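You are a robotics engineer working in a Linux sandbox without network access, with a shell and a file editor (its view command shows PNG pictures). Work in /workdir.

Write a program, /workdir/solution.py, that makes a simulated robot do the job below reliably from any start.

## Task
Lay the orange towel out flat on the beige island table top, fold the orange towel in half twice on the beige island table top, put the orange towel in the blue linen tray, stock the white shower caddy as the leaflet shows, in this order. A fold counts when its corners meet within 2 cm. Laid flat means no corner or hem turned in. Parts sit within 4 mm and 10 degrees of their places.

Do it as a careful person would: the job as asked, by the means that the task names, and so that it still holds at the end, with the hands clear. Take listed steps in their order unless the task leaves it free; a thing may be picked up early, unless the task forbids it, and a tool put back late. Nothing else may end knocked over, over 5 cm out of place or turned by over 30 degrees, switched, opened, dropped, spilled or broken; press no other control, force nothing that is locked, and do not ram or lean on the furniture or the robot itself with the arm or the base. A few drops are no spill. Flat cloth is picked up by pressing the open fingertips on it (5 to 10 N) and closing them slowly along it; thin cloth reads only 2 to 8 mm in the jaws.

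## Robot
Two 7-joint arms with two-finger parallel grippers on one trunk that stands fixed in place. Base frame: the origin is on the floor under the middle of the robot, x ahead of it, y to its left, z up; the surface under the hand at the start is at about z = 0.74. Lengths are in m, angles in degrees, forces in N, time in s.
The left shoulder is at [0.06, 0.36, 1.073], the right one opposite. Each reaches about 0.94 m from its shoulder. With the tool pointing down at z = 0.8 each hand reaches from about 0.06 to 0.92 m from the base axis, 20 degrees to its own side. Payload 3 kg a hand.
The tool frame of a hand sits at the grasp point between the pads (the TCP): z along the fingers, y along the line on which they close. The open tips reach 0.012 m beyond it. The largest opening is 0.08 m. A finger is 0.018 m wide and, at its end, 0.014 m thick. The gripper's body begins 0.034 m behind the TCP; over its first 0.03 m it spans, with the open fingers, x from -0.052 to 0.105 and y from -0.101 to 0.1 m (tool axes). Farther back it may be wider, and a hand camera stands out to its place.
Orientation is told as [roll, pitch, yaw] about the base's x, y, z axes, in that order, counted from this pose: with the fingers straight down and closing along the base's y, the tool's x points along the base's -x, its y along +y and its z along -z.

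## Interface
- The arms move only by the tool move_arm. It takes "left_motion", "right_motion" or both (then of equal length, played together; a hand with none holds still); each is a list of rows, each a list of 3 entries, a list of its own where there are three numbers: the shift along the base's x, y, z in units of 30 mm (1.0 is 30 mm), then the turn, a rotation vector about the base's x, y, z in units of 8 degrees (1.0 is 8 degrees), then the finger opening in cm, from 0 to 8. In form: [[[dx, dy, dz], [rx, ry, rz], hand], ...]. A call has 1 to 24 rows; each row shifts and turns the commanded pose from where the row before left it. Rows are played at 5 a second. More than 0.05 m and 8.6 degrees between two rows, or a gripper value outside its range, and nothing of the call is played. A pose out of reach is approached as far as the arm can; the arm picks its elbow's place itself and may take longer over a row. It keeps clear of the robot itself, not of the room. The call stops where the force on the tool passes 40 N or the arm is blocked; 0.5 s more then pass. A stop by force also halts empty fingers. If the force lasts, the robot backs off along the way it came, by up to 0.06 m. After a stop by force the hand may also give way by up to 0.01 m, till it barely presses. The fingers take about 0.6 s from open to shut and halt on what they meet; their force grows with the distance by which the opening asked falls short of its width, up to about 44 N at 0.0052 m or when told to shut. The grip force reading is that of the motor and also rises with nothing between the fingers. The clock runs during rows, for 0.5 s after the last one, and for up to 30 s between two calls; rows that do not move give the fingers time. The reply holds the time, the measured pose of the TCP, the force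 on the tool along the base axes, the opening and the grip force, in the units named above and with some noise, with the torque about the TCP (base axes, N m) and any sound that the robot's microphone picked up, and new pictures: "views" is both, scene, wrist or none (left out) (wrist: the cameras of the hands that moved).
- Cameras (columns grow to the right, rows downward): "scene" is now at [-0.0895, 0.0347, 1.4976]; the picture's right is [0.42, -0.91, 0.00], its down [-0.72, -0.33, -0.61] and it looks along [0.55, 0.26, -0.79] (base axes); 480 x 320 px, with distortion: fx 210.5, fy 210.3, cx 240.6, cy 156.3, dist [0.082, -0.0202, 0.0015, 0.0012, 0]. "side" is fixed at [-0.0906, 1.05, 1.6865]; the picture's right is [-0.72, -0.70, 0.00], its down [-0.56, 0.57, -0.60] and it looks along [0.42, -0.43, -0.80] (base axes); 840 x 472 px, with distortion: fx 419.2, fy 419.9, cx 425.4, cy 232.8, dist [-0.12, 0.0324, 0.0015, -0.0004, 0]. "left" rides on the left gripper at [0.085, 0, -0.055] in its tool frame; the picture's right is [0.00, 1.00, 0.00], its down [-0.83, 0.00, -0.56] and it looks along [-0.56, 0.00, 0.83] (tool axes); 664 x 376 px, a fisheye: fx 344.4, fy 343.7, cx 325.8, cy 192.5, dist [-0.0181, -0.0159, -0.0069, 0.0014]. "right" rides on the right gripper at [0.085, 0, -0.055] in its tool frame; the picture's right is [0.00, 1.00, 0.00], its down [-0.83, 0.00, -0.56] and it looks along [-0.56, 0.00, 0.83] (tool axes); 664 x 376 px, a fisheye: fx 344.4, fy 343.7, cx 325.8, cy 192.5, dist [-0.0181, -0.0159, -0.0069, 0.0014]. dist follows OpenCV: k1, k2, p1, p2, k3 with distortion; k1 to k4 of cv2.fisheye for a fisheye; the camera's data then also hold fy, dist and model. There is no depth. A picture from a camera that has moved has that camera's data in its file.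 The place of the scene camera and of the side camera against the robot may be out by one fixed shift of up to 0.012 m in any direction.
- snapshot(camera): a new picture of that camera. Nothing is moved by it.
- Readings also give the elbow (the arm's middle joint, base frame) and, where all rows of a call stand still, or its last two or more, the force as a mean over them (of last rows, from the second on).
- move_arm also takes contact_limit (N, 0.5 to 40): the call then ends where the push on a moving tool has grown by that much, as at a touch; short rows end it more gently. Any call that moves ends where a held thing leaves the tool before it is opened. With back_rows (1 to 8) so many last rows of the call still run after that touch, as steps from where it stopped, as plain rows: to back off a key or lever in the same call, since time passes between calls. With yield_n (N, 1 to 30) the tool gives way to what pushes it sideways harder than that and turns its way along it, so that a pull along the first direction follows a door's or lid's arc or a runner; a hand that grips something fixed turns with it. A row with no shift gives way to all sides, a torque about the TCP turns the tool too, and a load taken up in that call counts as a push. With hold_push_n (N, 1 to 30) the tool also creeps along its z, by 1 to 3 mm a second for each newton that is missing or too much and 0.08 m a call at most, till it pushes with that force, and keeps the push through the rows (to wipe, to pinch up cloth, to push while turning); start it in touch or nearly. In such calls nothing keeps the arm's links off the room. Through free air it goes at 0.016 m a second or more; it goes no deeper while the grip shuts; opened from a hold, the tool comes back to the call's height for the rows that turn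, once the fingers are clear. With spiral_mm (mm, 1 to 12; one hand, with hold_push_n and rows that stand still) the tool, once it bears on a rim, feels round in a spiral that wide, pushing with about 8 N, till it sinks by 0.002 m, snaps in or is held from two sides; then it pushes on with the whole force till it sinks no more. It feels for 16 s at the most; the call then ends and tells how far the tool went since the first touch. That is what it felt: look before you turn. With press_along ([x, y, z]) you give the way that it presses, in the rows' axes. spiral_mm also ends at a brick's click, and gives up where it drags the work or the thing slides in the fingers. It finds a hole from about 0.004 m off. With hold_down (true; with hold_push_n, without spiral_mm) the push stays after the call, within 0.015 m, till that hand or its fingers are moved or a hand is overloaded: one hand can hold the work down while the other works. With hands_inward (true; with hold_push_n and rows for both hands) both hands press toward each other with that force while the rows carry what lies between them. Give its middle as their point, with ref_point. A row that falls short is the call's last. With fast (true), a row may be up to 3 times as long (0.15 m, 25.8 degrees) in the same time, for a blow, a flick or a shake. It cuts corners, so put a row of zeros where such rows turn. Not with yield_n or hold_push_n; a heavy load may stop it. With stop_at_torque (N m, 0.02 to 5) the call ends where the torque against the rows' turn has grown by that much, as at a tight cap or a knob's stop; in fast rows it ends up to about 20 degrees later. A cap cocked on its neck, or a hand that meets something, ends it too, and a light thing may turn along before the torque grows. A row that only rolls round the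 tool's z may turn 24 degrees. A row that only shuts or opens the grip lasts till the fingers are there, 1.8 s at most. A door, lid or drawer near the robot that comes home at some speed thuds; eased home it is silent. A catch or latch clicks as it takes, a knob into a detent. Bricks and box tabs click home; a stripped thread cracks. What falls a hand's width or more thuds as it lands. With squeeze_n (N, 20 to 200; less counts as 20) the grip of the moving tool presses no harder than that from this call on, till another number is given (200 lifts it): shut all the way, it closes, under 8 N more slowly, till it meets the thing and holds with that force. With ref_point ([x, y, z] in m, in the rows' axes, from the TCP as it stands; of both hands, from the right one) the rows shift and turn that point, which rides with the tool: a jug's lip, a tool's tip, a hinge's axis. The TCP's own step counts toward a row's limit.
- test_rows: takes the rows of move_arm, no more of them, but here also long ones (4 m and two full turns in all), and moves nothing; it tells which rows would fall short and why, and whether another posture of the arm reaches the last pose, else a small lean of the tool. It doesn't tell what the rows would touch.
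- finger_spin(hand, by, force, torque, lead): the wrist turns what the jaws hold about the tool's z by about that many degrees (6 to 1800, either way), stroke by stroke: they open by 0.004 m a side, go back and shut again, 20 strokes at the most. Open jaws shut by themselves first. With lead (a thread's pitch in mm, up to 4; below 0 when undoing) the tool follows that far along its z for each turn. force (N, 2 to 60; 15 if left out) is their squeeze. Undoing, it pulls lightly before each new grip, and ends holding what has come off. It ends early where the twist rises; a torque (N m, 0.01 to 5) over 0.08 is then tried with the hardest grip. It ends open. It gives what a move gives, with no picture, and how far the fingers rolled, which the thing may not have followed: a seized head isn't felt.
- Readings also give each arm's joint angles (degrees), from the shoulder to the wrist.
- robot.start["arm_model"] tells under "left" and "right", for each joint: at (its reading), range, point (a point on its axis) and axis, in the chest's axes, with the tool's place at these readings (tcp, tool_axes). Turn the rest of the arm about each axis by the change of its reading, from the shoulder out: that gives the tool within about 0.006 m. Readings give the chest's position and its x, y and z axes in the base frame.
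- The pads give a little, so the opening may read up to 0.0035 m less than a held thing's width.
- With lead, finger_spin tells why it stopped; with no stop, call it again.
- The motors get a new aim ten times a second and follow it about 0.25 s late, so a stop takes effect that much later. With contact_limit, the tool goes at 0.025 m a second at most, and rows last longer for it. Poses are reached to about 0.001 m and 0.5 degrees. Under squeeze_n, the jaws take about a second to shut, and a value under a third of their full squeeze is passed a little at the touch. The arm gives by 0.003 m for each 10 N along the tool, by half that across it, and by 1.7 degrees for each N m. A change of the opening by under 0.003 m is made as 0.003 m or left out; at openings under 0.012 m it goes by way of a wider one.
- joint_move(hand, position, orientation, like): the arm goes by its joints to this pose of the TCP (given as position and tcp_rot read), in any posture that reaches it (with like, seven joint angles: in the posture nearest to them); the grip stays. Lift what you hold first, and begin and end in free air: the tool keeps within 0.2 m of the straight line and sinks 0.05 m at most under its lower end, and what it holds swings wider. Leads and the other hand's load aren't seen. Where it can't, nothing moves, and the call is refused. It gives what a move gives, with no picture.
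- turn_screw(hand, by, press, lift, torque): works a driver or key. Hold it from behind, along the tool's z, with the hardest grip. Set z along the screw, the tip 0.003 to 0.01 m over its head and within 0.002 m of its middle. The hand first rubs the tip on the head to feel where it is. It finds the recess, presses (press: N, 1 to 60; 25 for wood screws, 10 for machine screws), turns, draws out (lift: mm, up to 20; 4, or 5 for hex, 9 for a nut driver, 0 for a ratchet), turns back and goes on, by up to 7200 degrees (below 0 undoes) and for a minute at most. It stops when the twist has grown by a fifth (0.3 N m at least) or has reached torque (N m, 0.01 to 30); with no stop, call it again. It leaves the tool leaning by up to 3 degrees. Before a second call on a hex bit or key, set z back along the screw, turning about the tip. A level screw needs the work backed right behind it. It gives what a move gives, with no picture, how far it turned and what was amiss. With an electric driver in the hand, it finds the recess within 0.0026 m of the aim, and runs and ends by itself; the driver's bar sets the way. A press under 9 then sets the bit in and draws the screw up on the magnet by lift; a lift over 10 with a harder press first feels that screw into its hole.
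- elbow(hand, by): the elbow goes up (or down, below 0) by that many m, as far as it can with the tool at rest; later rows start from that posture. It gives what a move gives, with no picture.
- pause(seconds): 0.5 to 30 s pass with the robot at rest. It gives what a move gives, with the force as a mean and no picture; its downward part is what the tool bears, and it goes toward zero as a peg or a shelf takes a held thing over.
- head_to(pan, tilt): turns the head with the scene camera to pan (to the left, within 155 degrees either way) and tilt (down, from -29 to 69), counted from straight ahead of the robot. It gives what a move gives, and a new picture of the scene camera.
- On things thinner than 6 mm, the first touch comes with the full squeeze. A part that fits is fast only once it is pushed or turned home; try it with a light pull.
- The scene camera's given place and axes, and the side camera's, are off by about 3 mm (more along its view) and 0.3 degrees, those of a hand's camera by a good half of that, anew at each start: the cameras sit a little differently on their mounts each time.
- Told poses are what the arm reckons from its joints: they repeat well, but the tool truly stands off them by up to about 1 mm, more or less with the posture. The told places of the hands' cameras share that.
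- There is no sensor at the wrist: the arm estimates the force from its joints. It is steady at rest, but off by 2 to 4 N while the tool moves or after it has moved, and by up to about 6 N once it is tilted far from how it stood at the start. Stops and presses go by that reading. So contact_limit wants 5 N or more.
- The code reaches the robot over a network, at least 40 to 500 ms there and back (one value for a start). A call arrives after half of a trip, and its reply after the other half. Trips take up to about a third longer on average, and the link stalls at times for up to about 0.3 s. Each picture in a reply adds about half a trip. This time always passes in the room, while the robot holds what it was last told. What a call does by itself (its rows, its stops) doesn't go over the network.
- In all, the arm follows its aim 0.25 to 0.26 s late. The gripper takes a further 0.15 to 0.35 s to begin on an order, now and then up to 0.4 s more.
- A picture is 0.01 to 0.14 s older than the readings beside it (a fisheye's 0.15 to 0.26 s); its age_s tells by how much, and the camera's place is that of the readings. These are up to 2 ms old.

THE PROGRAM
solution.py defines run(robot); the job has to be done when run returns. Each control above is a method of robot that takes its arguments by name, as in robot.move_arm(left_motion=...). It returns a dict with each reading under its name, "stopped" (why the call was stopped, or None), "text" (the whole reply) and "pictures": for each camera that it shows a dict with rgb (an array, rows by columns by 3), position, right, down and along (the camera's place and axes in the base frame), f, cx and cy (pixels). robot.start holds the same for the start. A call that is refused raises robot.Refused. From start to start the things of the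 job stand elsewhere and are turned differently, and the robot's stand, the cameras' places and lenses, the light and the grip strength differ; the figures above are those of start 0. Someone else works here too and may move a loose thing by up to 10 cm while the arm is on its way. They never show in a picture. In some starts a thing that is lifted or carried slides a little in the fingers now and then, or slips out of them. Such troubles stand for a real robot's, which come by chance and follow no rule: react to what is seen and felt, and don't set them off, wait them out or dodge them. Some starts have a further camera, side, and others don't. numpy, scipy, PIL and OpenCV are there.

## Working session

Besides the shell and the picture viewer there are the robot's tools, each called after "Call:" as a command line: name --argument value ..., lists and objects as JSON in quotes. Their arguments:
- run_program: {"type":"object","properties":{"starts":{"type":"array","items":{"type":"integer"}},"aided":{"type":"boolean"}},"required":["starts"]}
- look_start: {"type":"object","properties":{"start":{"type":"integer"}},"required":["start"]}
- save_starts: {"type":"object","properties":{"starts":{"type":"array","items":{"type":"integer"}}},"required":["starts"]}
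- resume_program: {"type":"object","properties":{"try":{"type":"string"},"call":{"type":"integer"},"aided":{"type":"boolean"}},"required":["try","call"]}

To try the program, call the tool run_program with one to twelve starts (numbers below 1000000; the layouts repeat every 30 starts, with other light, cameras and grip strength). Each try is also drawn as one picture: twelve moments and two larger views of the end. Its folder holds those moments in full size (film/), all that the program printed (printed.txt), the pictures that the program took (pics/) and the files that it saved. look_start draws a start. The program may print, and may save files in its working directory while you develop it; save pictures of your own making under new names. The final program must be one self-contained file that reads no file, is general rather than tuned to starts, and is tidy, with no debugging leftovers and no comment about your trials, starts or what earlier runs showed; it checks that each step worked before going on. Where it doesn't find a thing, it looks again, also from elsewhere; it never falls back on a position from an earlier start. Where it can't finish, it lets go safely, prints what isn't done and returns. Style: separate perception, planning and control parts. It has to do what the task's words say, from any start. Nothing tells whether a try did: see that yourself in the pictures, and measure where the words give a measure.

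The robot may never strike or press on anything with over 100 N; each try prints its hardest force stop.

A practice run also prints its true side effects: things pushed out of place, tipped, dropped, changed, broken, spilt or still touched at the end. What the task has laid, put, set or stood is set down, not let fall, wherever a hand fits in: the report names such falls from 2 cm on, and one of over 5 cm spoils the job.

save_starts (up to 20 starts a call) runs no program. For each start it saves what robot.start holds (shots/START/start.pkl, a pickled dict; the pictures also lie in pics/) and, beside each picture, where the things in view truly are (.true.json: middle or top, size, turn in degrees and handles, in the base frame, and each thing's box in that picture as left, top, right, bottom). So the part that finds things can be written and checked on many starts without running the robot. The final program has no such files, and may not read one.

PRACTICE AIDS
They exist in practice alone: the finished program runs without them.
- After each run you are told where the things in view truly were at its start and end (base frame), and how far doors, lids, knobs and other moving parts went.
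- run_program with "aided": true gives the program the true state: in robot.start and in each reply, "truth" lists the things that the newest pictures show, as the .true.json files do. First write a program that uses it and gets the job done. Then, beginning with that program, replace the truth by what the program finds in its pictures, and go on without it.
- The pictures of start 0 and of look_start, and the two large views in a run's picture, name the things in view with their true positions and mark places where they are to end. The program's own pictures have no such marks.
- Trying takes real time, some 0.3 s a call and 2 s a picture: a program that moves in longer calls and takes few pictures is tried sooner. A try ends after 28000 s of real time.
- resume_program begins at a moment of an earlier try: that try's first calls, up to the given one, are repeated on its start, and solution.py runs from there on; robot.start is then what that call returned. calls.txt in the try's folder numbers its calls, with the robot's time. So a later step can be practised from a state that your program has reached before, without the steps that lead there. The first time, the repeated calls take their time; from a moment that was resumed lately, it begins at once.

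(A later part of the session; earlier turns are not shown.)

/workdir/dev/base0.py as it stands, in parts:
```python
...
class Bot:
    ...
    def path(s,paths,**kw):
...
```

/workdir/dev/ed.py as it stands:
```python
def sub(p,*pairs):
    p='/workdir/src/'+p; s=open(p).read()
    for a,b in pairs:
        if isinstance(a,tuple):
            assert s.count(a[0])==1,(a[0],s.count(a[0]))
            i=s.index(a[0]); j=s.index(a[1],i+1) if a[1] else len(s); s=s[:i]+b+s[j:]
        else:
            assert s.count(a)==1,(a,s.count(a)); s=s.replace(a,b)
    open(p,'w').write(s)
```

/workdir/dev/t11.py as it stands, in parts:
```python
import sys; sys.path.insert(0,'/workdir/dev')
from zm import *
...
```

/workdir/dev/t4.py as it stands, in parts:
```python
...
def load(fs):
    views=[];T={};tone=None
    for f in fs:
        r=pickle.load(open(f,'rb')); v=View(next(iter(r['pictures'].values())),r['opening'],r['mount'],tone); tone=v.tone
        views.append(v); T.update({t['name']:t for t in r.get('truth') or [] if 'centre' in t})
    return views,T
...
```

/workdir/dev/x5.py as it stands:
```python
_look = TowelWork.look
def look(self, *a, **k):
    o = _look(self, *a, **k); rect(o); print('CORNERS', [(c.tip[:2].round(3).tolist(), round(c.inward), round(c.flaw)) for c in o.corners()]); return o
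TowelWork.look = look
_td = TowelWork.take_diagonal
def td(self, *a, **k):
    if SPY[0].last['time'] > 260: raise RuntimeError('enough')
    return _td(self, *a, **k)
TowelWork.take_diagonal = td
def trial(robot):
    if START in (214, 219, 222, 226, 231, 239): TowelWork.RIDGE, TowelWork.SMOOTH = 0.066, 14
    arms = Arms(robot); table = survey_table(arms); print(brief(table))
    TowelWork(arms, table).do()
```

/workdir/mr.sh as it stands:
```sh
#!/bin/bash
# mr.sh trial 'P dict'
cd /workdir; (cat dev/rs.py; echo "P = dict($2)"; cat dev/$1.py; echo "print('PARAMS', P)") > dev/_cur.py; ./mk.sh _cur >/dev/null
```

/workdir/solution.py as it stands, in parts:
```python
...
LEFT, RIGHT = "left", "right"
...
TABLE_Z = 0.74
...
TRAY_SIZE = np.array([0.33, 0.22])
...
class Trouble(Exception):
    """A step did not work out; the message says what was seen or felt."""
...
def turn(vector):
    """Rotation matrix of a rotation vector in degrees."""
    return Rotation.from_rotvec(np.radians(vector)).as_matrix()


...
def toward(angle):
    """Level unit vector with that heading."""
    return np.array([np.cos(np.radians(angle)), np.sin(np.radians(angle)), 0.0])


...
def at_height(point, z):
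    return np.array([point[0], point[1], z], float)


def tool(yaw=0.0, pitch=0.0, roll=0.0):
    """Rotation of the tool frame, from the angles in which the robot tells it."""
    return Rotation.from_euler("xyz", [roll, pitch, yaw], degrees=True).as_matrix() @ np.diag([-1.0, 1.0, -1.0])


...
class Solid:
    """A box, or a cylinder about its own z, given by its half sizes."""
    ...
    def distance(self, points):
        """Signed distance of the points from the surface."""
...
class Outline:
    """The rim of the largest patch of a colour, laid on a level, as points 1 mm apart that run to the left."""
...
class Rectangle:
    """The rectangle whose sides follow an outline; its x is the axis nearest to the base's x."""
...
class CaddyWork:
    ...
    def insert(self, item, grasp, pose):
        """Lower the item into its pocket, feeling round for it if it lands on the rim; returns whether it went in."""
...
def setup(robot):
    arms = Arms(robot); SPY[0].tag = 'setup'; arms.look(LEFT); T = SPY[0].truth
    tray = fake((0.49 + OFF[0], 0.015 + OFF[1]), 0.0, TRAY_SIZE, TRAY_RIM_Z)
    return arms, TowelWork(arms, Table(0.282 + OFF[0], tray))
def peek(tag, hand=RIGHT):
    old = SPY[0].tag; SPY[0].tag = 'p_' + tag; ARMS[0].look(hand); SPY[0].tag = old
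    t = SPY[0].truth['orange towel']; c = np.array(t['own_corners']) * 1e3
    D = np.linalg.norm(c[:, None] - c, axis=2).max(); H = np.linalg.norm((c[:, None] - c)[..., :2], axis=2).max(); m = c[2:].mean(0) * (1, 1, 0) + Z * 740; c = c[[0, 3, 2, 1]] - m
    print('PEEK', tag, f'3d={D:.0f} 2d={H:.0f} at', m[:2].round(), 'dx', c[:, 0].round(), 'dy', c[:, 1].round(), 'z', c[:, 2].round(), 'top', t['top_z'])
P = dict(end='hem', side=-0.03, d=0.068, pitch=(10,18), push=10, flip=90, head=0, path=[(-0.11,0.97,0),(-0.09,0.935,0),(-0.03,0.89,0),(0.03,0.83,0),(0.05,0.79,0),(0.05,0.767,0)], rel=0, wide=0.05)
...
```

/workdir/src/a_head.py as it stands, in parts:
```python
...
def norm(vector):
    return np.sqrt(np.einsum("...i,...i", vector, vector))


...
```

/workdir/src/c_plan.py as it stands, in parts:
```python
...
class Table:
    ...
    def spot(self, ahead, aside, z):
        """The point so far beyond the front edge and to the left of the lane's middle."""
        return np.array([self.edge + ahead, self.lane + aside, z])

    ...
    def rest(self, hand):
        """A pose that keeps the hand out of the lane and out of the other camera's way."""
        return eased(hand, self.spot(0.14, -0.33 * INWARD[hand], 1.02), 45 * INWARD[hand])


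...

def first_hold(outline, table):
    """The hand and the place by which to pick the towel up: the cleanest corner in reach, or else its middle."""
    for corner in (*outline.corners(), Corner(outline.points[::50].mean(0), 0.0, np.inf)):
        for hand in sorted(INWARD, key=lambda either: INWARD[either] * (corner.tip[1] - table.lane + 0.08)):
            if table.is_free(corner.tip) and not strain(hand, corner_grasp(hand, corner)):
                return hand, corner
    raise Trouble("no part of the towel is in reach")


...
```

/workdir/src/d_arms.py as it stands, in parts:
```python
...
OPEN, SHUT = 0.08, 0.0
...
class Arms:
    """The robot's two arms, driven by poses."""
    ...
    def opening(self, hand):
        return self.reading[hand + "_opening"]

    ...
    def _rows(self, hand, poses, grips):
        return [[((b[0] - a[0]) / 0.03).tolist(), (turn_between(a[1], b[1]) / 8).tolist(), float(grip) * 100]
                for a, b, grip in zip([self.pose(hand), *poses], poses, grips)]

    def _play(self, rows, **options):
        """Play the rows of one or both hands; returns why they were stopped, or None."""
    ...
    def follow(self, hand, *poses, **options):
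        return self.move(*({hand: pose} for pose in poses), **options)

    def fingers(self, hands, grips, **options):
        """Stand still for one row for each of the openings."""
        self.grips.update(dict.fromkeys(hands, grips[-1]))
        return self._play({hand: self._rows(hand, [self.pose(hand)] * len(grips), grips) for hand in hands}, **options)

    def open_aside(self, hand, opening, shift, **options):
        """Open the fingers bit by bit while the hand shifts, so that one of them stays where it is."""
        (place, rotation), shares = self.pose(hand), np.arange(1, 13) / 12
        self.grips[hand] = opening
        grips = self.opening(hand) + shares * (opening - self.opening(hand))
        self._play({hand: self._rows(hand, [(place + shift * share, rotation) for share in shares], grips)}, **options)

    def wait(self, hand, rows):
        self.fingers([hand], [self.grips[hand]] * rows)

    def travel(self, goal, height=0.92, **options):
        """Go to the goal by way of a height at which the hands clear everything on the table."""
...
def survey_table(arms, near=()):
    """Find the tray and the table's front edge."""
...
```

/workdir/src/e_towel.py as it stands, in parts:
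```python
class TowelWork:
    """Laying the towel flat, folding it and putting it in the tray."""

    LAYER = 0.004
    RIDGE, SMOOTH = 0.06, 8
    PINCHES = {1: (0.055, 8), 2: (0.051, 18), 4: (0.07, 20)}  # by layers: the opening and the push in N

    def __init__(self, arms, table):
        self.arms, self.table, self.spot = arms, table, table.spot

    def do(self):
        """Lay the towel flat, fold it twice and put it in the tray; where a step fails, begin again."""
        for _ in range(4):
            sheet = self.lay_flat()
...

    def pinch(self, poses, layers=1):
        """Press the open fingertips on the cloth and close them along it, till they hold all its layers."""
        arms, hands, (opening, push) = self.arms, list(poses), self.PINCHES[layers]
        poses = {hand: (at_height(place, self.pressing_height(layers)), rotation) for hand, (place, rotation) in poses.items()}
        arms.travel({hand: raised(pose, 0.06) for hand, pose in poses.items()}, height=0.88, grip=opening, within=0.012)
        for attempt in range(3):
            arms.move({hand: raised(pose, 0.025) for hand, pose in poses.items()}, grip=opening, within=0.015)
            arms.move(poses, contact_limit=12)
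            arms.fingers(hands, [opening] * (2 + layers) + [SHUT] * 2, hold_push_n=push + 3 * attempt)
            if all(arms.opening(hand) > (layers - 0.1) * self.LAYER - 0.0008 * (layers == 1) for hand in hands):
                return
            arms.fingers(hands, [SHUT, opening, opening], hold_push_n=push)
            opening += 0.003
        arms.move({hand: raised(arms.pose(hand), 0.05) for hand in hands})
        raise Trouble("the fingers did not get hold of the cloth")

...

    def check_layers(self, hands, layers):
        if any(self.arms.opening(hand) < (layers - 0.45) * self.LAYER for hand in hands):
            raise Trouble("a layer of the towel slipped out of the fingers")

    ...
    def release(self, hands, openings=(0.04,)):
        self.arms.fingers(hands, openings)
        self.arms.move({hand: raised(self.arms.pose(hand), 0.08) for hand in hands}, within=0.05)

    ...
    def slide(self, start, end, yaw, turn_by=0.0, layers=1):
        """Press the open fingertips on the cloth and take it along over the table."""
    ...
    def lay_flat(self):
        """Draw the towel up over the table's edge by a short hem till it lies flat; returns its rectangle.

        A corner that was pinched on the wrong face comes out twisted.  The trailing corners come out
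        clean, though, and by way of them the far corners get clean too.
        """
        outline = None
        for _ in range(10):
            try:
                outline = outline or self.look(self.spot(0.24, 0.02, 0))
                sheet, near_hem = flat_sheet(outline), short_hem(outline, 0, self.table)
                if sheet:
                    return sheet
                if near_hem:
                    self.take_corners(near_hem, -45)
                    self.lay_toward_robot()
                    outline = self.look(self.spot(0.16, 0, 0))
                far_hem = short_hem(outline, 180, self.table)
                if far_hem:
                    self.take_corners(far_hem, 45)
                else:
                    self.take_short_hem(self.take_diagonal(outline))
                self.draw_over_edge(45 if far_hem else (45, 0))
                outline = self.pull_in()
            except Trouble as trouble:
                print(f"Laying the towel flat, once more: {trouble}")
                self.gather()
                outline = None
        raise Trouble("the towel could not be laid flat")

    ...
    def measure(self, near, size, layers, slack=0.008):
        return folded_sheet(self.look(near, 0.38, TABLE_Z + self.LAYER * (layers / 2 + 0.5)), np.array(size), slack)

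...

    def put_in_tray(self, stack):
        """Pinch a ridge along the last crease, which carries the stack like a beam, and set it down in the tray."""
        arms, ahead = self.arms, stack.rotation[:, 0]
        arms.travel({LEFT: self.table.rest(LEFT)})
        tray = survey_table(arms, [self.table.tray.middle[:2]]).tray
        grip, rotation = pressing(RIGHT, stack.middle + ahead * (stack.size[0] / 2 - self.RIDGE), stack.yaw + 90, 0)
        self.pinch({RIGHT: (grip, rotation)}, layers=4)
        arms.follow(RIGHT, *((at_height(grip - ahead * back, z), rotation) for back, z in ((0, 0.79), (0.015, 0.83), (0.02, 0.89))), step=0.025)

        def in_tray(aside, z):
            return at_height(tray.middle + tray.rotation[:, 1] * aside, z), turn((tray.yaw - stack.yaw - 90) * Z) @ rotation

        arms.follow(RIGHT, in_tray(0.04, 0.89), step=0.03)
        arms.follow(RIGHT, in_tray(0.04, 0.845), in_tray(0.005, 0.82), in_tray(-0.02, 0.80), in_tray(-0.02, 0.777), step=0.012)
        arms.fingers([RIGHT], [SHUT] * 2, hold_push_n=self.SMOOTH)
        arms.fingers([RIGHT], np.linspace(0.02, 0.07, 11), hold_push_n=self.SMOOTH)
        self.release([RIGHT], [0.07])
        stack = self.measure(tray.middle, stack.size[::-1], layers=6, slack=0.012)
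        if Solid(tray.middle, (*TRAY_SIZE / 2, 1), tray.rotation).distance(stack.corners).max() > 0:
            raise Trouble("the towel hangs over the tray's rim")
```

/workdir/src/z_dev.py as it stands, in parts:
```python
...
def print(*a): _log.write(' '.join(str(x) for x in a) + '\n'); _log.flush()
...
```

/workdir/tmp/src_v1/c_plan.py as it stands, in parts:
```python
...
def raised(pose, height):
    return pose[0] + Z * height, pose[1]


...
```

View /workdir/tmp/a.png

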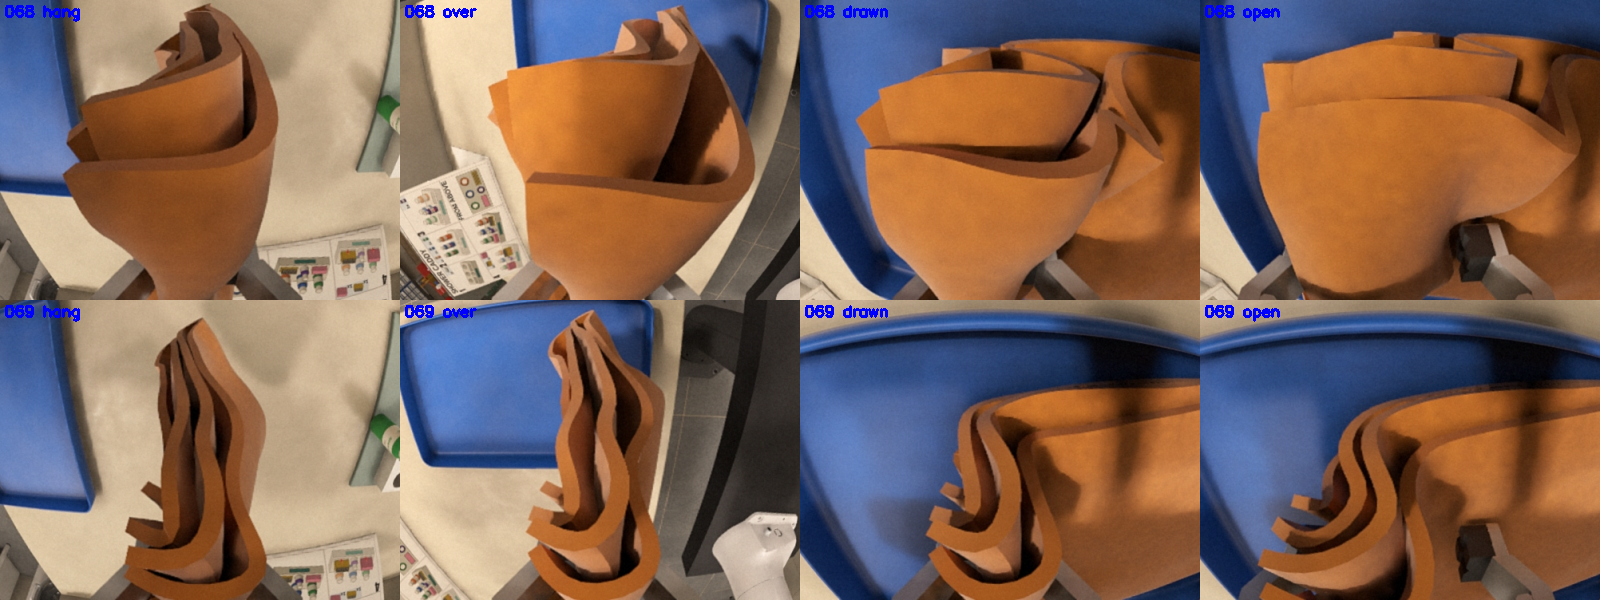

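```bash
cd /workdir; for s in 216 231 232; do echo "== $s"; grep -nE -B6 'force|blocked' runs/062_start$s/log.txt | grep -vE 'snap|CORNERS|RECT' | cut -c1-260 | head -24; done; sed -n 1,80p src/f_caddy.py
```

```text
== 216
46-< take_lowest_corner 0.5326
47-  29 t=57 m  l: [0.4418, 0.5548, 1.1327] [0.1, -0.1, -89.9] F[0.0, -0.6, -3.1] o=0.0051 j=[-45, -24, 16, 133, 7, 70, -123] r: [0.4186, 0.3296, 0.8701] [0.1, -0.1, 65.7] F[3.1, 2.7, 0.1] o=0.0038 j=[68, 57, -9, 60, 9, 63, -7] 
48-< take_diagonal 0.5326
49-> take_short_hem 0.5326 real=196
50-  30 t=59 m  l: [0.5813, 0.4786, 1.1844] [0.0, -0.1, -89.8] F[-0.8, 0.7, -2.0] o=0.0051 j=[-42, -6, 28, 108, 3, 78, -105] r: [0.5824, 0.053, 1.0311] [-0.2, 0.1, 89.8] F[1.4, 2.2, -0.6] o=0.0038 j=[49, 23, -12, 94, 5, 64, -54] 
51-> stretch {right: P([0.5814, -0.0174, 1.02] z=[0.0, 0.0, -1.0] x=-90.0), left: P([0.5814, 0.5395, 1.2227] z=[0.0, 0.0, -1.0] x=90.0)} real=206
52:  31 t=62 m {'contact_limit': 5} l: [0.5814, 0.5182, 1.2096] [0.0, -0.3, -89.9] F[0.7, -2.4, -2.5] o=0.0051 j=[-43, -4, 25, 102, 2, 81, -108] r: [0.5813, 0.006, 1.0234] [-0.3, 0.0, 90.1] F[-1.3, 2.3, 1.1] o=0.0038 j=[47, 18, -13, 102, 4, 60, -58] stopped in
--
71-  44 t=90 m  l: [0.4805, 0.3082, 1.0963] [-0.3, -0.2, -119.9] F[-0.4, 0.6, -1.9] o=0.0045 j=[-29, -27, 32, 138, 15, 66, -126] r: [0.4819, 0.1176, 1.1002] [-0.1, 0.5, 119.6] F[0.2, 1.3, -1.3] o=0.0038 j=[55, 15, -7, 95, 1, 70, -72] 
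72-> draw_over_edge [45, 0] real=319
73-> hang [45, 0] real=319
74-  45 t=92 m  l: [0.461, 0.398, 1.2698] [0.1, 0.2, -135.0] F[0.9, 1.1, -2.3] o=0.0045 j=[-29, -29, 17, 116, 8, 91, -148] r: [0.4605, 0.2073, 1.2696] [-4.3, -6.7, 91.1] F[1.9, 1.3, 1.8] o=0.0038 j=[61, 26, -9, 55, 5, 91, -38] 
75-  46 t=93 m  l: [0.4613, 0.3975, 1.2697] [0.1, 0.2, -135.0] F[1.1, 0.9, -2.6] o=0.0045 j=[-29, -29, 17, 116, 8, 91, -148] 
76-> stretch {left: P([0.4614, 0.4626, 1.27] z=[0.0, 0.0, -1.0] x=45.0), right: P([0.4614, 0.1426, 1.27] z=[0.0, 0.0, -1.0] x=-90.0)} real=331
77:  47 t=95 m {'contact_limit': 5} l: [0.4618, 0.4139, 1.2702] [0.2, 0.2, -135.1] F[-0.1, -1.6, -1.5] o=0.0045 j=[-29, -28, 16, 116, 7, 91, -150] r: [0.4608, 0.1923, 1.2703] [-3.6, -5.4, 90.7] F[2.4, 4.3, -0.4] o=0.0038 j=[60, 24, -9, 58, 4, 92, -38] stopped 
--
125-  70 t=146 m  l: [0.3499, 0.4212, 1.0161] [-30.3, -2.7, -88.2] F[2.1, -0.1, -2.3] o=0.0038 j=[-24, -21, 13, 147, 1, 84, -102] r: [0.35, 0.1828, 1.0156] [30.0, -2.7, 88.7] F[1.6, 1.3, 2.0] o=0.0038 j=[48, 23, 7, 95, 24, 78, -43] 
126-> check_layers [left, right] 1 real=495
127-  71 t=148 m  l: [0.2512, 0.4214, 0.837] [-50.1, -1.9, -87.8] F[1.4, -0.9, -0.6] o=0.0038 j=[-26, 5, 13, 158, -8, 67, -94] r: [0.2511, 0.1847, 0.8376] [50.1, -2.0, 87.8] F[4.1, 1.1, 2.0] o=0.0038 j=[49, 39, 11, 102, 39, 71, -54] 
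128-  72 t=153 m  l: [0.5418, 0.4208, 0.8288] [-35.0, -2.5, -88.4] F[0.7, -0.3, -2.8] o=0.0038 j=[-22, 32, 16, 111, -9, 73, -89] r: [0.5413, 0.1835, 0.8278] [36.3, -11.9, 81.3] F[4.3, 0.9, 0.5] o=0.0038 j=[38, 62, 4, 58, 30, 79, -56] 
129-> check_layers [left, right] 1 real=541
130-  73 t=154 m  l: [0.6049, 0.4213, 0.7721] [-10.2, -3.0, -89.7] F[-0.1, -0.6, 0.7] o=0.0038 j=[-23, 35, 16, 118, -12, 40, -89] r: [0.6056, 0.1843, 0.7728] [10.0, -9.0, 88.4] F[0.5, 0.1, 1.3] o=0.0038 j=[46, 66, -6, 58, 22, 59, -58] 
131:  74 t=156 m  l: [0.6047, 0.4206, 0.7717] [-10.3, -2.9, -89.9] F[0.8, -0.7, -0.9] o=0.0198 j=[-23, 35, 16, 118, -12, 40, -89] r: [0.6055, 0.184, 0.7726] [9.9, -9.2, 88.4] F[0.5, 1.3, 2.2] o=0.0298 j=[46, 66, -6, 58, 22, 58, -58] stopped in row 1 (left hand
--
== 231
43-< take_lowest_corner 0.5099
44-  26 t=45 m  l: [0.4942, 0.444, 1.1103] [-0.1, 0.0, -90.1] F[2.1, 0.3, -2.6] o=0.0039 j=[-40, -22, 26, 134, 11, 67, -110] r: [0.4756, 0.2095, 0.8711] [-0.1, 0.3, 69.6] F[-0.8, 0.6, 0.6] o=0.004 j=[54, 41, -1, 89, 0, 51, -16] 
45-< take_diagonal 0.5099
46-> take_short_hem 0.5099 real=156
47-  27 t=47 m  l: [0.6343, 0.3536, 1.1769] [-0.2, 0.0, -90.1] F[0.5, 1.8, -0.3] o=0.0039 j=[-35, 3, 37, 100, -2, 78, -88] r: [0.6338, -0.0498, 1.0314] [0.1, -0.6, 89.8] F[-0.5, 1.3, 1.3] o=0.004 j=[30, 20, -2, 98, 1, 62, -62] 
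48-> stretch {right: P([0.6343, -0.1205, 1.02] z=[0.0, 0.0, -1.0] x=-90.0), left: P([0.6343, 0.415, 1.2149] z=[0.0, 0.0, -1.0] x=90.0)} real=166
49:  28 t=50 m {'contact_limit': 5} l: [0.6345, 0.3989, 1.2049] [-0.2, -0.2, -90.1] F[2.2, -2.8, 0.4] o=0.0039 j=[-37, 3, 34, 96, -2, 82, -93] r: [0.6343, -0.1035, 1.0229] [-0.1, -0.1, 90.1] F[-0.2, 2.2, 1.0] o=0.004 j=[27, 16, -3, 104, 1, 59, -67] stopped in 
--
68-  41 t=76 m  l: [0.5337, 0.2058, 1.0954] [-0.2, -0.5, -119.8] F[1.7, -1.4, -0.8] o=0.0069 j=[-38, -16, 52, 125, 14, 66, -113] r: [0.5348, 0.0145, 1.0998] [-0.1, 0.0, 119.4] F[1.4, 0.2, -0.4] o=0.0039 j=[35, 9, 3, 103, -1, 68, -81] 
69-> draw_over_edge [45, 0] real=278
70-> hang [45, 0] real=278
71-  42 t=77 m  l: [0.5139, 0.2938, 1.2709] [0.1, 0.4, -135.3] F[1.7, -1.6, -2.5] o=0.0069 j=[-36, -22, 35, 108, 12, 91, -138] r: [0.5144, 0.1047, 1.2692] [0.0, -0.2, 91.0] F[-0.3, 1.8, 0.4] o=0.0037 j=[42, 22, 5, 59, -2, 99, -44] 
72-  43 t=78 m  l: [0.5136, 0.2943, 1.2709] [0.0, 0.3, -135.3] F[0.6, 0.5, -0.7] o=0.0069 j=[-36, -22, 35, 108, 12, 91, -138] 
73-> stretch {left: P([0.5143, 0.3595, 1.27] z=[0.0, 0.0, -1.0] x=45.0), right: P([0.5143, 0.0395, 1.27] z=[0.0, 0.0, -1.0] x=-90.0)} real=289
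74:  44 t=80 m {'contact_limit': 5} l: [0.5144, 0.3121, 1.2703] [0.1, 0.2, -135.3] F[0.7, -1.2, 0.0] o=0.0069 j=[-36, -22, 33, 108, 12, 90, -140] r: [0.5135, 0.0872, 1.2697] [0.1, -0.4, 90.3] F[-1.0, 3.2, 0.4] o=0.0037 j=[41, 18, 5, 65, -1, 97, -45] stopped in
--
260-> pinch {left: P([0.5154, 0.2004, 0.755] z=[0.0, 0.0, -1.0] x=90.5)} real=839
261-> pressing_height 1 real=839
262-< pressing_height 0.7581
263-  146 t=268 m  l: [0.5159, 0.2004, 0.8183] [-0.2, 0.2, -89.4] F[-0.3, -1.9, 1.9] o=0.055 j=[53, 21, -30, 139, 25, 25, -88] 
264-  147 t=269 m  l: [0.516, 0.1999, 0.7829] [0.0, -0.2, -89.5] F[-0.3, -0.2, -0.9] o=0.055 j=[48, 26, -24, 138, 31, 21, -92] 
265-  148 t=271 m {'contact_limit': 12} l: [0.5149, 0.2005, 0.7572] [0.0, -0.2, -89.5] F[1.9, 2.0, -0.3] o=0.055 j=[44, 30, -20, 136, 34, 18, -95] 
266:  149 t=272 m {'hold_push_n': 8} l: [0.5156, 0.2002, 0.752] [-0.1, 0.1, -89.6] F[0.3, 0.8, 0.9] o=0.0285 j=[44, 31, -20, 136, 34, 18, -95] stopped in row 4 (left hand): the force on the tool passed its limit at 40 N (the readings
267-< take_lowest_corner 0.5326
== 232
70-> pinch {right: P([0.5228, -0.0793, 0.755] z=[0.0, 0.0, -1.0] x=-102.9)} real=204
71-> pressing_height 1 real=204
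72-< pressing_height 0.7581
73-  42 t=87 m  r: [0.5229, -0.0795, 0.8178] [0.3, -0.1, 77.3] F[0.2, -0.4, 0.0] o=0.055 j=[37, 24, -5, 128, 5, 28, -50] 
74-  43 t=88 m  r: [0.5234, -0.079, 0.7836] [-0.2, -0.3, 76.8] F[0.9, -0.4, 1.6] o=0.055 j=[36, 29, -5, 128, 6, 23, -50] 
75-  44 t=90 m {'contact_limit': 12} r: [0.5223, -0.0794, 0.7579] [-0.3, 0.2, 76.9] F[-1.0, 0.6, 1.1] o=0.055 j=[36, 33, -4, 127, 6, 21, -49] 
76:  45 t=92 m {'hold_push_n': 8} r: [0.5228, -0.0798, 0.752] [-0.3, 0.1, 77.1] F[0.6, 0.9, 1.0] o=0.0143 j=[36, 34, -4, 126, 6, 20, -50] stopped in row 4 (right hand): the force on the tool passed its limit at 40 N (the reading
--
175-< take_lowest_corner 0.5326
176-  106 t=225 m  l: [0.5971, -0.0411, 0.8705] [0.0, 0.2, -69.8] F[-1.2, -0.8, -1.0] o=0.0071 j=[36, 35, 0, 99, -1, 46, -33] r: [0.5963, -0.3315, 1.1333] [0.1, 0.0, 89.7] F[0.5, 1.4, 1.3] o=0.0063 j=[21, -4, -17, 114, -1, 70, -86] 
177-< take_diagonal 0.5326
178-> take_short_hem 0.5326 real=633
179-  107 t=228 m  l: [0.735, 0.126, 1.1847] [2.0, -0.8, -90.0] F[-1.2, -0.8, -1.1] o=0.0071 j=[19, 32, 1, 57, 0, 89, -71] r: [0.736, -0.2991, 1.0294] [-0.1, 0.0, 90.3] F[1.1, 0.7, 0.2] o=0.0063 j=[20, 26, -18, 90, 9, 65, -90] 
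180-> stretch {right: P([0.7361, -0.3691, 1.02] z=[0.0, 0.0, -1.0] x=-90.0), left: P([0.7361, 0.1878, 1.2227] z=[0.03, -0.01, -1.0] x=90.0)} real=641
181:  108 t=232 m {'contact_limit': 5} l: [0.7362, 0.1783, 1.217] [1.9, -0.8, -90.0] F[-0.4, -3.8, -2.0] o=0.0069 j=[15, 30, 0, 55, 0, 93, -75] r: [0.7365, -0.3594, 1.0223] [-0.2, -0.3, 89.8] F[0.5, 4.2, 1.0] o=0.0063 j=[16, 26, -19, 92, 9, 64, -95] stopped in
--
200-  121 t=259 m  l: [0.6344, -0.0421, 1.0943] [-0.3, -0.1, -119.7] F[-0.9, -0.4, -1.2] o=0.0038 j=[24, 29, 14, 76, -7, 77, -81] r: [0.6363, -0.2344, 1.0999] [-0.2, 0.1, 119.7] F[1.1, 0.1, 0.3] o=0.0063 j=[27, 6, -15, 107, 2, 67, -109] 
201-> draw_over_edge [45, 0] real=743
202-> hang [45, 0] real=743
203-  122 t=261 m  l: [0.6157, 0.0454, 1.2697] [-0.2, -0.1, -135.0] F[-0.7, -0.1, -1.8] o=0.0038 j=[18, 20, 16, 63, -5, 98, -103] r: [0.6161, -0.1441, 1.2698] [0.0, 0.1, 90.1] F[0.7, -0.5, 0.7] o=0.0063 j=[31, 9, -12, 78, 2, 93, -70] 
204-  123 t=263 m  l: [0.6165, 0.046, 1.2698] [-0.2, 0.0, -134.9] F[-1.0, 0.5, -0.8] o=0.0038 j=[18, 20, 16, 63, -5, 98, -103] 
205-> stretch {left: P([0.6161, 0.1109, 1.27] z=[0.0, 0.0, -1.0] x=45.0), right: P([0.6161, -0.2091, 1.27] z=[0.0, 0.0, -1.0] x=-90.0)} real=758
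206:  124 t=265 m {'contact_limit': 5} l: [0.6155, 0.065, 1.2698] [0.0, -0.1, -135.0] F[-0.8, -1.1, -1.7] o=0.0038 j=[16, 17, 15, 67, -4, 96, -105] r: [0.6166, -0.1632, 1.2694] [0.0, -0.1, 89.9] F[0.8, 0.9, 0.9] o=0.0063 j=[30, 8, -12, 80, 2, 93, -71] stopped 
class CaddyWork:
    """Stocking the caddy, and before that clearing the towel's lane of its items."""

    # Where the camera looks to survey the table: how far ahead, how far aside, and at which yaw.
    SURVEY = ((0.2, 0.1, -90), (0.13, 0.45, -125), (0.17, 0.33, -65), (0.13, 0.27, -10), (0.13, 0.52, 5), (0.17, 0.45, 65))

    def __init__(self, arms, table):
        self.arms, self.table = arms, table
        self.stock, self.way_back, self.surveys, self.is_calibrated = None, None, 0, False

    def clear_lane(self):
        """Move the items that lie in the towel's way to the far side of the board."""
        self.work_off(lambda: self.stock.in_lane(), lambda item: self.stock.steps_out_of_lane(item), 10)

    def do(self):
        """Seat the items in the leaflet's order."""
        self.work_off(lambda: [item for item in ITEMS if item not in self.stock.seated],
                      lambda item: self.stock.steps_to_seat(item), 30)

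    def work_off(self, waiting, steps_for, most):
        """Handle the waiting items till a fresh survey shows none; after a trouble, look at everything anew."""
        known, failure = False, "the table could not be surveyed"
        for _ in range(most):
            try:
                if not known or not waiting():
                    self.let_go()
                    self.survey()
                    known = True
                    if not waiting():
                        return
                item = waiting()[0]
                failure = f"the {item.name} is not where it should be"
                if item not in self.stock.loose:
                    raise Trouble(f"the {item.name} is not to be seen")
                self.transfer(steps_for(item))
            except Trouble as trouble:
                print(f"Looking at the items anew: {trouble}")
                known = False
        raise Trouble(failure)

    # ---- Looking -------------------------------------------------------------------------------------

    def look(self):
        self.arms.wait(LEFT, 1)
        return self.arms.look(LEFT)

    def survey(self):
        """Find the caddy, its board, the free table and the items, each time from other sides."""
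        arms, spot, seated = self.arms, self.table.spot, self.stock.seated if self.stock else []
        arms.travel({RIGHT: self.table.rest(RIGHT)}, grip=OPEN, within=0.1)
        swing, self.surveys = (0, 15, -15)[self.surveys % 3], self.surveys + 1
        poses = [viewpoint(LEFT, spot(ahead, aside, BOARD_Z + 0.02), yaw + swing, 0.31, 30) for ahead, aside, yaw in self.SURVEY]
        if arms.is_wound(LEFT):
            arms.unwind(LEFT, poses[0])
        views = [arms.look_from(LEFT, pose, grip=OPEN) for pose in poses]
        low, high = spot(-0.03, -0.15, 0), spot(0.5, 0.8, 0)
        caddy = self.locate_caddy(views, spot_caddy(views, low, high), seated)
        self.stock = stock = Stock(self.table, caddy, find_board(views, caddy), find_heap(views, low, high),
                                   free_spots(views, low, high))
        for item in ITEMS:
            self.note_pocket(item, pose_in_pocket(item, caddy, views, stock.things()), 0.004)
        sought = [item for item in ITEMS if item not in stock.poses()]
        stock.loose |= find_items(sought, views, low, high, caddy, stock.board, stock.things())

    def locate_caddy(self, views, caddy, seated):
        """The caddy's exact pose.  The first time, close views of it also tell how the camera sits on its mount."""
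        arms = self.arms
        yaws = (70,) if self.is_calibrated else (70, 0, -60)
        views += [arms.look_from(LEFT, viewpoint(LEFT, caddy[0], yaw, 0.19, 20), height=0.89) for yaw in yaws]
        hiding = [solid for item in seated for solid in item.solids(seat(item, caddy))]
        fit = fit_caddy(caddy, views, hiding, arms.mounts[LEFT], calibrate=not self.is_calibrated)
        if fit is None:
            raise Trouble("the caddy's pockets do not show")
        caddy, arms.mounts[LEFT] = fit
        self.is_calibrated = True
        return caddy

    def check_scene(self, view, item):
        """Make sure that the other things near the hand still stand where they stood."""
        for other, pose in self.stock.loose.items():
```

```bash
cd /workdir; for s in 216 231 232; do echo "== $s"; grep -nE -B5 -A3 'passed its limit' runs/062_start$s/log.txt | grep -vE 'snap|CORNERS|RECT|pressing_h' | cut -c1-420; done; grep -n -A12 'def in_lane' src/c_stock.py; grep -n 'def is_in_lane\|lane' src/c_stock.py
```

```text
== 216
126-> check_layers [left, right] 1 real=495
127-  71 t=148 m  l: [0.2512, 0.4214, 0.837] [-50.1, -1.9, -87.8] F[1.4, -0.9, -0.6] o=0.0038 j=[-26, 5, 13, 158, -8, 67, -94] r: [0.2511, 0.1847, 0.8376] [50.1, -2.0, 87.8] F[4.1, 1.1, 2.0] o=0.0038 j=[49, 39, 11, 102, 39, 71, -54] 
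128-  72 t=153 m  l: [0.5418, 0.4208, 0.8288] [-35.0, -2.5, -88.4] F[0.7, -0.3, -2.8] o=0.0038 j=[-22, 32, 16, 111, -9, 73, -89] r: [0.5413, 0.1835, 0.8278] [36.3, -11.9, 81.3] F[4.3, 0.9, 0.5] o=0.0038 j=[38, 62, 4, 58, 30, 79, -56] 
129-> check_layers [left, right] 1 real=541
130-  73 t=154 m  l: [0.6049, 0.4213, 0.7721] [-10.2, -3.0, -89.7] F[-0.1, -0.6, 0.7] o=0.0038 j=[-23, 35, 16, 118, -12, 40, -89] r: [0.6056, 0.1843, 0.7728] [10.0, -9.0, 88.4] F[0.5, 0.1, 1.3] o=0.0038 j=[46, 66, -6, 58, 22, 59, -58] 
131:  74 t=156 m  l: [0.6047, 0.4206, 0.7717] [-10.3, -2.9, -89.9] F[0.8, -0.7, -0.9] o=0.0198 j=[-23, 35, 16, 118, -12, 40, -89] r: [0.6055, 0.184, 0.7726] [9.9, -9.2, 88.4] F[0.5, 1.3, 2.2] o=0.0298 j=[46, 66, -6, 58, 22, 58, -58] stopped in row 1 (left hand): the force on the tool passed its limit at 40 N (the readings
132-  75 t=158 m  l: [0.6446, 0.4213, 0.8605] [-4.9, -2.9, -89.8] F[0.3, 0.1, -0.9] o=0.0298 j=[-25, 28, 19, 115, -9, 45, -90] r: [0.6455, 0.1844, 0.8597] [5.3, -14.6, 88.5] F[0.0, 0.1, 0.2] o=0.0298 j=[43, 60, -5, 58, 22, 58, -60] 
133-> measure [0.486 0.303 0.   ] [0.2392, 0.2985] 2 real=571
134-> look [0.486 0.303 0.   ] 0.3800 0.7460 real=571
--
308-  175 t=355 m  l: [0.4883, 0.3168, 0.8178] [-0.2, 0.0, -93.5] F[-0.5, 0.0, -1.5] o=0.055 j=[5, 12, 1, 150, -1, 18, -87] 
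309-  176 t=356 m  l: [0.4885, 0.3161, 0.7831] [-0.2, 0.1, -93.6] F[-0.3, 0.6, 0.0] o=0.055 j=[5, 18, 1, 149, -1, 13, -87] 
310-  177 t=357 m {'contact_limit': 12} l: [0.4894, 0.3162, 0.7583] [0.3, 0.0, -93.9] F[0.8, 0.0, 0.3] o=0.055 j=[5, 23, 1, 148, -2, 9, -87] 
311:  178 t=359 m {'hold_push_n': 8} l: [0.489, 0.3161, 0.7527] [0.0, 0.0, -93.9] F[1.0, 0.1, -0.1] o=0.0394 j=[5, 24, 1, 147, -2, 8, -86] stopped in row 4 (left hand): the force on the tool passed its limit at 40 N (the readings
312-< take_lowest_corner 0.5326
313-  179 t=360 m  l: [0.4894, 0.3158, 0.8715] [-0.1, 0.0, -93.9] F[0.9, -0.2, -2.8] o=0.0045 j=[3, 3, 3, 150, 0, 27, -88] r: [0.4423, 0.0204, 1.1321] [0.0, -0.2, 89.9] F[-0.6, 1.5, -1.1] o=0.0067 j=[46, -4, -1, 114, 0, 70, -45] 
314-< take_diagonal 0.5326
== 231
263-  146 t=268 m  l: [0.5159, 0.2004, 0.8183] [-0.2, 0.2, -89.4] F[-0.3, -1.9, 1.9] o=0.055 j=[53, 21, -30, 139, 25, 25, -88] 
264-  147 t=269 m  l: [0.516, 0.1999, 0.7829] [0.0, -0.2, -89.5] F[-0.3, -0.2, -0.9] o=0.055 j=[48, 26, -24, 138, 31, 21, -92] 
265-  148 t=271 m {'contact_limit': 12} l: [0.5149, 0.2005, 0.7572] [0.0, -0.2, -89.5] F[1.9, 2.0, -0.3] o=0.055 j=[44, 30, -20, 136, 34, 18, -95] 
266:  149 t=272 m {'hold_push_n': 8} l: [0.5156, 0.2002, 0.752] [-0.1, 0.1, -89.6] F[0.3, 0.8, 0.9] o=0.0285 j=[44, 31, -20, 136, 34, 18, -95] stopped in row 4 (left hand): the force on the tool passed its limit at 40 N (the readings
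267-< take_lowest_corner 0.5326
268-  150 t=274 m  l: [0.5158, 0.2001, 0.8712] [0.1, 0.0, -89.7] F[0.2, -0.7, 0.3] o=0.0065 j=[56, 12, -35, 141, 13, 30, -80] r: [0.4941, -0.0825, 1.1321] [0.0, 0.0, 90.0] F[-0.1, 0.0, -1.0] o=0.0065 j=[44, -8, -11, 118, -2, 69, -56] 
269-< take_diagonal 0.5326
== 232
73-  42 t=87 m  r: [0.5229, -0.0795, 0.8178] [0.3, -0.1, 77.3] F[0.2, -0.4, 0.0] o=0.055 j=[37, 24, -5, 128, 5, 28, -50] 
74-  43 t=88 m  r: [0.5234, -0.079, 0.7836] [-0.2, -0.3, 76.8] F[0.9, -0.4, 1.6] o=0.055 j=[36, 29, -5, 128, 6, 23, -50] 
75-  44 t=90 m {'contact_limit': 12} r: [0.5223, -0.0794, 0.7579] [-0.3, 0.2, 76.9] F[-1.0, 0.6, 1.1] o=0.055 j=[36, 33, -4, 127, 6, 21, -49] 
76:  45 t=92 m {'hold_push_n': 8} r: [0.5228, -0.0798, 0.752] [-0.3, 0.1, 77.1] F[0.6, 0.9, 1.0] o=0.0143 j=[36, 34, -4, 126, 6, 20, -50] stopped in row 4 (right hand): the force on the tool passed its limit at 40 N (the reading
77-< take_lowest_corner 0.5326
78-  46 t=94 m  l: [0.5962, 0.2039, 1.133] [0.0, 0.0, -89.8] F[-1.5, -1.1, -1.2] o=0.0038 j=[20, 0, -3, 110, 0, 71, -74] r: [0.5229, -0.0797, 0.8719] [0.0, 0.0, 77.1] F[-0.2, 0.3, 0.4] o=0.0 j=[36, 17, -5, 129, 3, 34, -48] 
79-! take_diagonal: the right hand lost what it held
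223:    def in_lane(self):
224-        return [item for item, pose in self.loose.items() if carried(item.skin, pose)[:, 1].min() < self.table.lane + 0.225]
225-
226-    def way_over(self, start, end, points, but=None):
227-        """Poses above the start and the end, at the least height at which the points pass everything."""
228-        solids, lowest = self.obstacles(but), max(start[0][2], end[0][2])
229-        for z in np.arange(lowest, lowest + 0.25, 0.01):
230-            ends = [(at_height(pose[0], z), pose[1]) for pose in (start, end)]
231-            path = rows_between(LEFT, *ends, rows_needed(LEFT, *ends, 0.015, 8))
232-            if all(room(carried(points, raised(pose, -0.01)), solids) >= ROOMY for pose in path):
233-                break
234-        return ends
235-
141:                Solid((self.caddy[0][0] + 0.7, table.lane, TABLE_Z), (0.5, 2, 0.22))]
151:        usable = np.nonzero((radii > 0.05) & (places[:, 1] > max(beyond, self.table.lane - 0.05)))[0]
210:    def steps_out_of_lane(self, item):
211:        beyond = self.table.lane + 0.3
223:    def in_lane(self):
224:        return [item for item, pose in self.loose.items() if carried(item.skin, pose)[:, 1].min() < self.table.lane + 0.225]
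```

```bash
cd /workdir; ls runs/062_start216 | grep -v snap; cat runs/062_start216/printed.txt | head; grep -n -i 'force' runs/062_start216/calls.txt | head -5 | cut -c1-600; grep -c 'passed its limit' runs/*/log.txt | grep -v ':0' | head -50; grep -h 'passed its limit' runs/*/log.txt | sed -E "s/.*t=[0-9]+ m (\{[^}]*\})?.*/\1/" | sort | uniq -c
```

```text
calls.txt
film
film.png
log.txt
pics
printed.txt
solution.py
runs/005_start0/log.txt:2
runs/005_start1/log.txt:1
runs/020_start9/log.txt:1
runs/030_start45/log.txt:3
runs/031_start30/log.txt:1
runs/033_start42/log.txt:1
runs/062_start216/log.txt:2
runs/062_start231/log.txt:1
runs/062_start232/log.txt:1
runs/066_start180/log.txt:1
      2 
      1 ! draw_over_edge: stopped in row 4 (right hand): the force on the tool passed its limit at 40 N (the readings are from after the stop); the commanded pose is now the measured one
      1 <run_path>.Trouble: stopped in row 4 (right hand): the force on the tool passed its limit at 40 N (the readings are from after the stop); the commanded pose is now the measured one
      1 stopped stopped in row 3 (left hand): the force on the tool passed its limit at 40 N (the readings are from after the stop); the commanded pose is now the measured one
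      1 stopped stopped in row 3 (left hand): the force on the tool passed its limit at 41 N (the readings are from after the stop); the commanded pose is now the measured one
      1 stopped stopped in row 5 (left hand): the force on the tool passed its limit at 40 N (the readings are from after the stop); the commanded pose is now the measured one
      1 stopped stopped in row 6 (left hand): the force on the tool passed its limit at 40 N (the readings are from after the stop); the commanded pose is now the measured one
      1 {'hold_push_n': 10}
      5 {'hold_push_n': 8}
```

```bash
cd /workdir; cat > dev/traymove.py <<'E'
import glob,pickle,numpy as np,sys
for d in sorted(glob.glob('/workdir/runs/*')):
    if int(d.split('/')[-1][:3])<int(sys.argv[1]): continue
    fs=sorted(glob.glob(d+'/snap*.pkl')); last={}
    for f in fs:
        tr=pickle.load(open(f,'rb')).get('truth') or []
        for t in tr:
            if t['name'] in('blue linen tray','white shower caddy','shower stock board') and 'centre' in t:
                c=np.array(t['centre']); n=t['name']
                if n in last and np.linalg.norm(c-last[n])>0.006: print(d[-12:],f.split('/')[-1],n,(c-last[n]).round(3))
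                last[n]=c
E
timeout 500 python dev/traymove.py 25
```

```text
052_start180 snap_017_left_p_open.pkl blue linen tray [0.016 0.    0.   ]
059_start180 snap_012_right_p_wall.pkl blue linen tray [-0.001 -0.021  0.   ]
059_start180 snap_014_right_p_rim.pkl blue linen tray [-0.004 -0.051  0.   ]
```

```bash
cd /workdir; cat > dev/edit1.py <<'E'
import sys; sys.path.insert(0,'/workdir/dev')
from ed import sub
sub('c_plan.py', ('''def first_hold(outline, table):''', '''def by_toe(toe, outward, pitch, opening):
    """The pose that closes along that heading, leaning toward it, with the rear fingertip's inner edge at the toe."""
    lean = turn(np.cross(Z, toward(outward)) * pitch)
    return toe + lean @ (toward(outward) * opening / 2 + Z * 0.012), lean @ tool(outward + 90)


def first_hold(outline, table):'''))
s=open('/workdir/src/d_arms.py').read()
a=s.index('    def open_aside'); b=s.index('    def wait(')
s=s[:a]+'''    def grip_along(self, hand, poses, grips, **options):
        """Play one row for each of the poses, each with its own opening."""
        self.grips[hand] = grips[-1]
        return self._play({hand: self._rows(hand, poses, grips)}, **options)

'''+s[b:]
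open('/workdir/src/d_arms.py','w').write(s)
s=open('/workdir/src/e_towel.py').read()
a=s.index('    def put_in_tray')
s=s[:a]+'''    def put_in_tray(self, stack):
        """Take the stack by the end at which its corners meet, and trail it into the tray lengthwise."""
        arms, place = self.arms, stack.middle + Y * 0.06
        self.slide(stack.middle, place, 90, layers=4)
        stack = self.measure(place, stack.size, layers=4)
        arms.travel({LEFT: self.table.rest(LEFT)})
        tray = survey_table(arms, [self.table.tray.middle[:2]]).tray
        toe, outward = self.take_end(stack), stack.yaw - 90
        width, way = arms.opening(RIGHT), tray.yaw + self.HEAD

        def in_tray(ahead, z, opening=width):
            return by_toe(at_height(tray.middle + toward(way) * ahead + toward(way + 90) * self.SIDE, z), way, 0, opening)

        arms.follow(RIGHT, *(by_toe(at_height(toe - toward(outward) * back, z), outward, 18, width)
                             for back, z in ((0, 0.79), (0.02, 0.87), (0.02, 0.95), (0, 1.0))), step=0.025, within=0.05)
        arms.follow(RIGHT, in_tray(-0.115, 1.0), step=0.03)
        arms.wait(RIGHT, 3)
        self.check_layers([RIGHT], 3.5)
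        arms.follow(RIGHT, *(in_tray(ahead, z) for ahead, z in ((-0.115, 0.97), (-0.095, 0.935), (-0.035, 0.89), (0.022, 0.83),
                                                               (0.042, 0.79), (0.042, 0.767))), step=0.015)
        openings = np.linspace(0.02, OPEN, 7)
        arms.grip_along(RIGHT, [in_tray(0.042, 0.767, opening) for opening in openings], openings)
        self.release([RIGHT], [OPEN])
        stack = self.measure(tray.middle, stack.size[::-1], layers=6, slack=0.012)
        if Solid(tray.middle, (*TRAY_SIZE / 2, 1), tray.rotation).distance(stack.corners).max() > 0:
            raise Trouble("the towel hangs over the tray's rim")

    def take_end(self, stack):
        """Hold the stack down with one fingertip and sweep its end up against it with the other; returns where."""
        arms, outward = self.arms, stack.yaw - 90
        toe = at_height(stack.middle + stack.rotation @ (self.SIDE, 0.068 - stack.size[1] / 2, 0), TABLE_Z + 0.017)
        first = by_toe(toe, outward, 10, OPEN)
        arms.travel({RIGHT: raised(first, 0.05)}, height=0.88, grip=OPEN, within=0.012)
        arms.follow(RIGHT, raised(first, 0.015))
        arms.follow(RIGHT, first, contact_limit=12)
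        arms.fingers([RIGHT], [OPEN] * 4, hold_push_n=10)
        toe, openings = toe + arms.place(RIGHT) - first[0], np.linspace(OPEN, 0.018, 15)[1:]
        sweep = [by_toe(toe, outward, np.interp(opening, (0.035, OPEN), (18, 10)), opening) for opening in openings]
        if arms.grip_along(RIGHT, sweep + sweep[-1:] * 2, [*openings, SHUT, SHUT], hold_push_n=10):
            arms.fingers([RIGHT], [SHUT] * 2)
        self.check_layers([RIGHT], 3.5)
        return toe
'''
open('/workdir/src/e_towel.py','w').write(s)
sub('e_towel.py',
 ('    RIDGE, SMOOTH = 0.06, 8\n', '    SIDE, HEAD = -0.025, -6\n'),
 (''', 2: (0.051, 18), 4: (0.07, 20)}''', ''', 2: (0.051, 18)}'''),
 ('''            arms.fingers(hands, [opening] * (2 + layers) + [SHUT] * 2, hold_push_n=push + 3 * attempt)
            if all(arms.opening(hand) > (layers - 0.1) * self.LAYER - 0.0008 * (layers == 1) for hand in hands):
                return
''','''            jolted = arms.fingers(hands, [opening] * (2 + layers) + [SHUT] * 2, hold_push_n=push + 3 * attempt)
            if not jolted and self.has_layers(hands, layers, 0.0004 + 0.0008 * (layers == 1)):
                return
'''),
 ('''    def check_layers(self, hands, layers):
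        if any(self.arms.opening(hand) < (layers - 0.45) * self.LAYER for hand in hands):
''','''    def has_layers(self, hands, layers, slack):
        """Whether the hands hold cloth, the right one all layers; under the left one a crease joins them."""
        return all(self.arms.opening(hand) > (layers if hand == RIGHT else 1) * self.LAYER - max(slack, 0.0012 * (hand == LEFT))
                   for hand in hands)

    def check_layers(self, hands, layers):
        if not self.has_layers(hands, layers, 0.0018):
'''),
 ('''                outline = outline or self.look(self.spot(0.24, 0.02, 0))
''','''                outline = outline or self.find()
'''),
 ('''    def pinch(self, poses, layers=1):''','''    def find(self):
        """The towel's outline, wherever on the table it lies."""
        for near in (self.spot(0.24, 0.02, 0), self.table.tray.middle, self.spot(0.2, 0.3, 0), self.spot(0.5, -0.1, 0)):
            try:
                return self.look(near)
            except Trouble as trouble:
                print(f"Looking for the towel elsewhere: {trouble}")
        raise Trouble("the towel is not to be seen")

    def pinch(self, poses, layers=1):'''),
)
E
python dev/edit1.py; sed -i '/RIDGE/d' dev/x5.py
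cat > dev/r8.py <<'E'
OFF = P.get('off', (0, 0))
def trial(robot):
    arms, w = setup(robot)
    for k, v in P.items(): setattr(TowelWork, k, v)
    stack = Rectangle(Outline(arms.look(LEFT), 'orange', 0.752)); peek('start', LEFT)
    ga = Arms.grip_along
    def g(self, *a, **k):
        r = ga(self, *a, **k); peek('grip', RIGHT); return r
    Arms.grip_along = g
    try: w.put_in_tray(stack)
    finally: peek('end', RIGHT)
E
./mr.sh r8 ""; grep -n "def viewpoint" -A3 solution.py | head -2
```

```text
962:def viewpoint(hand, target, yaw, distance, slant=0.0):
963-    """A pose whose camera has the target in the clear part of its picture, seen as steeply as reach allows."""
```

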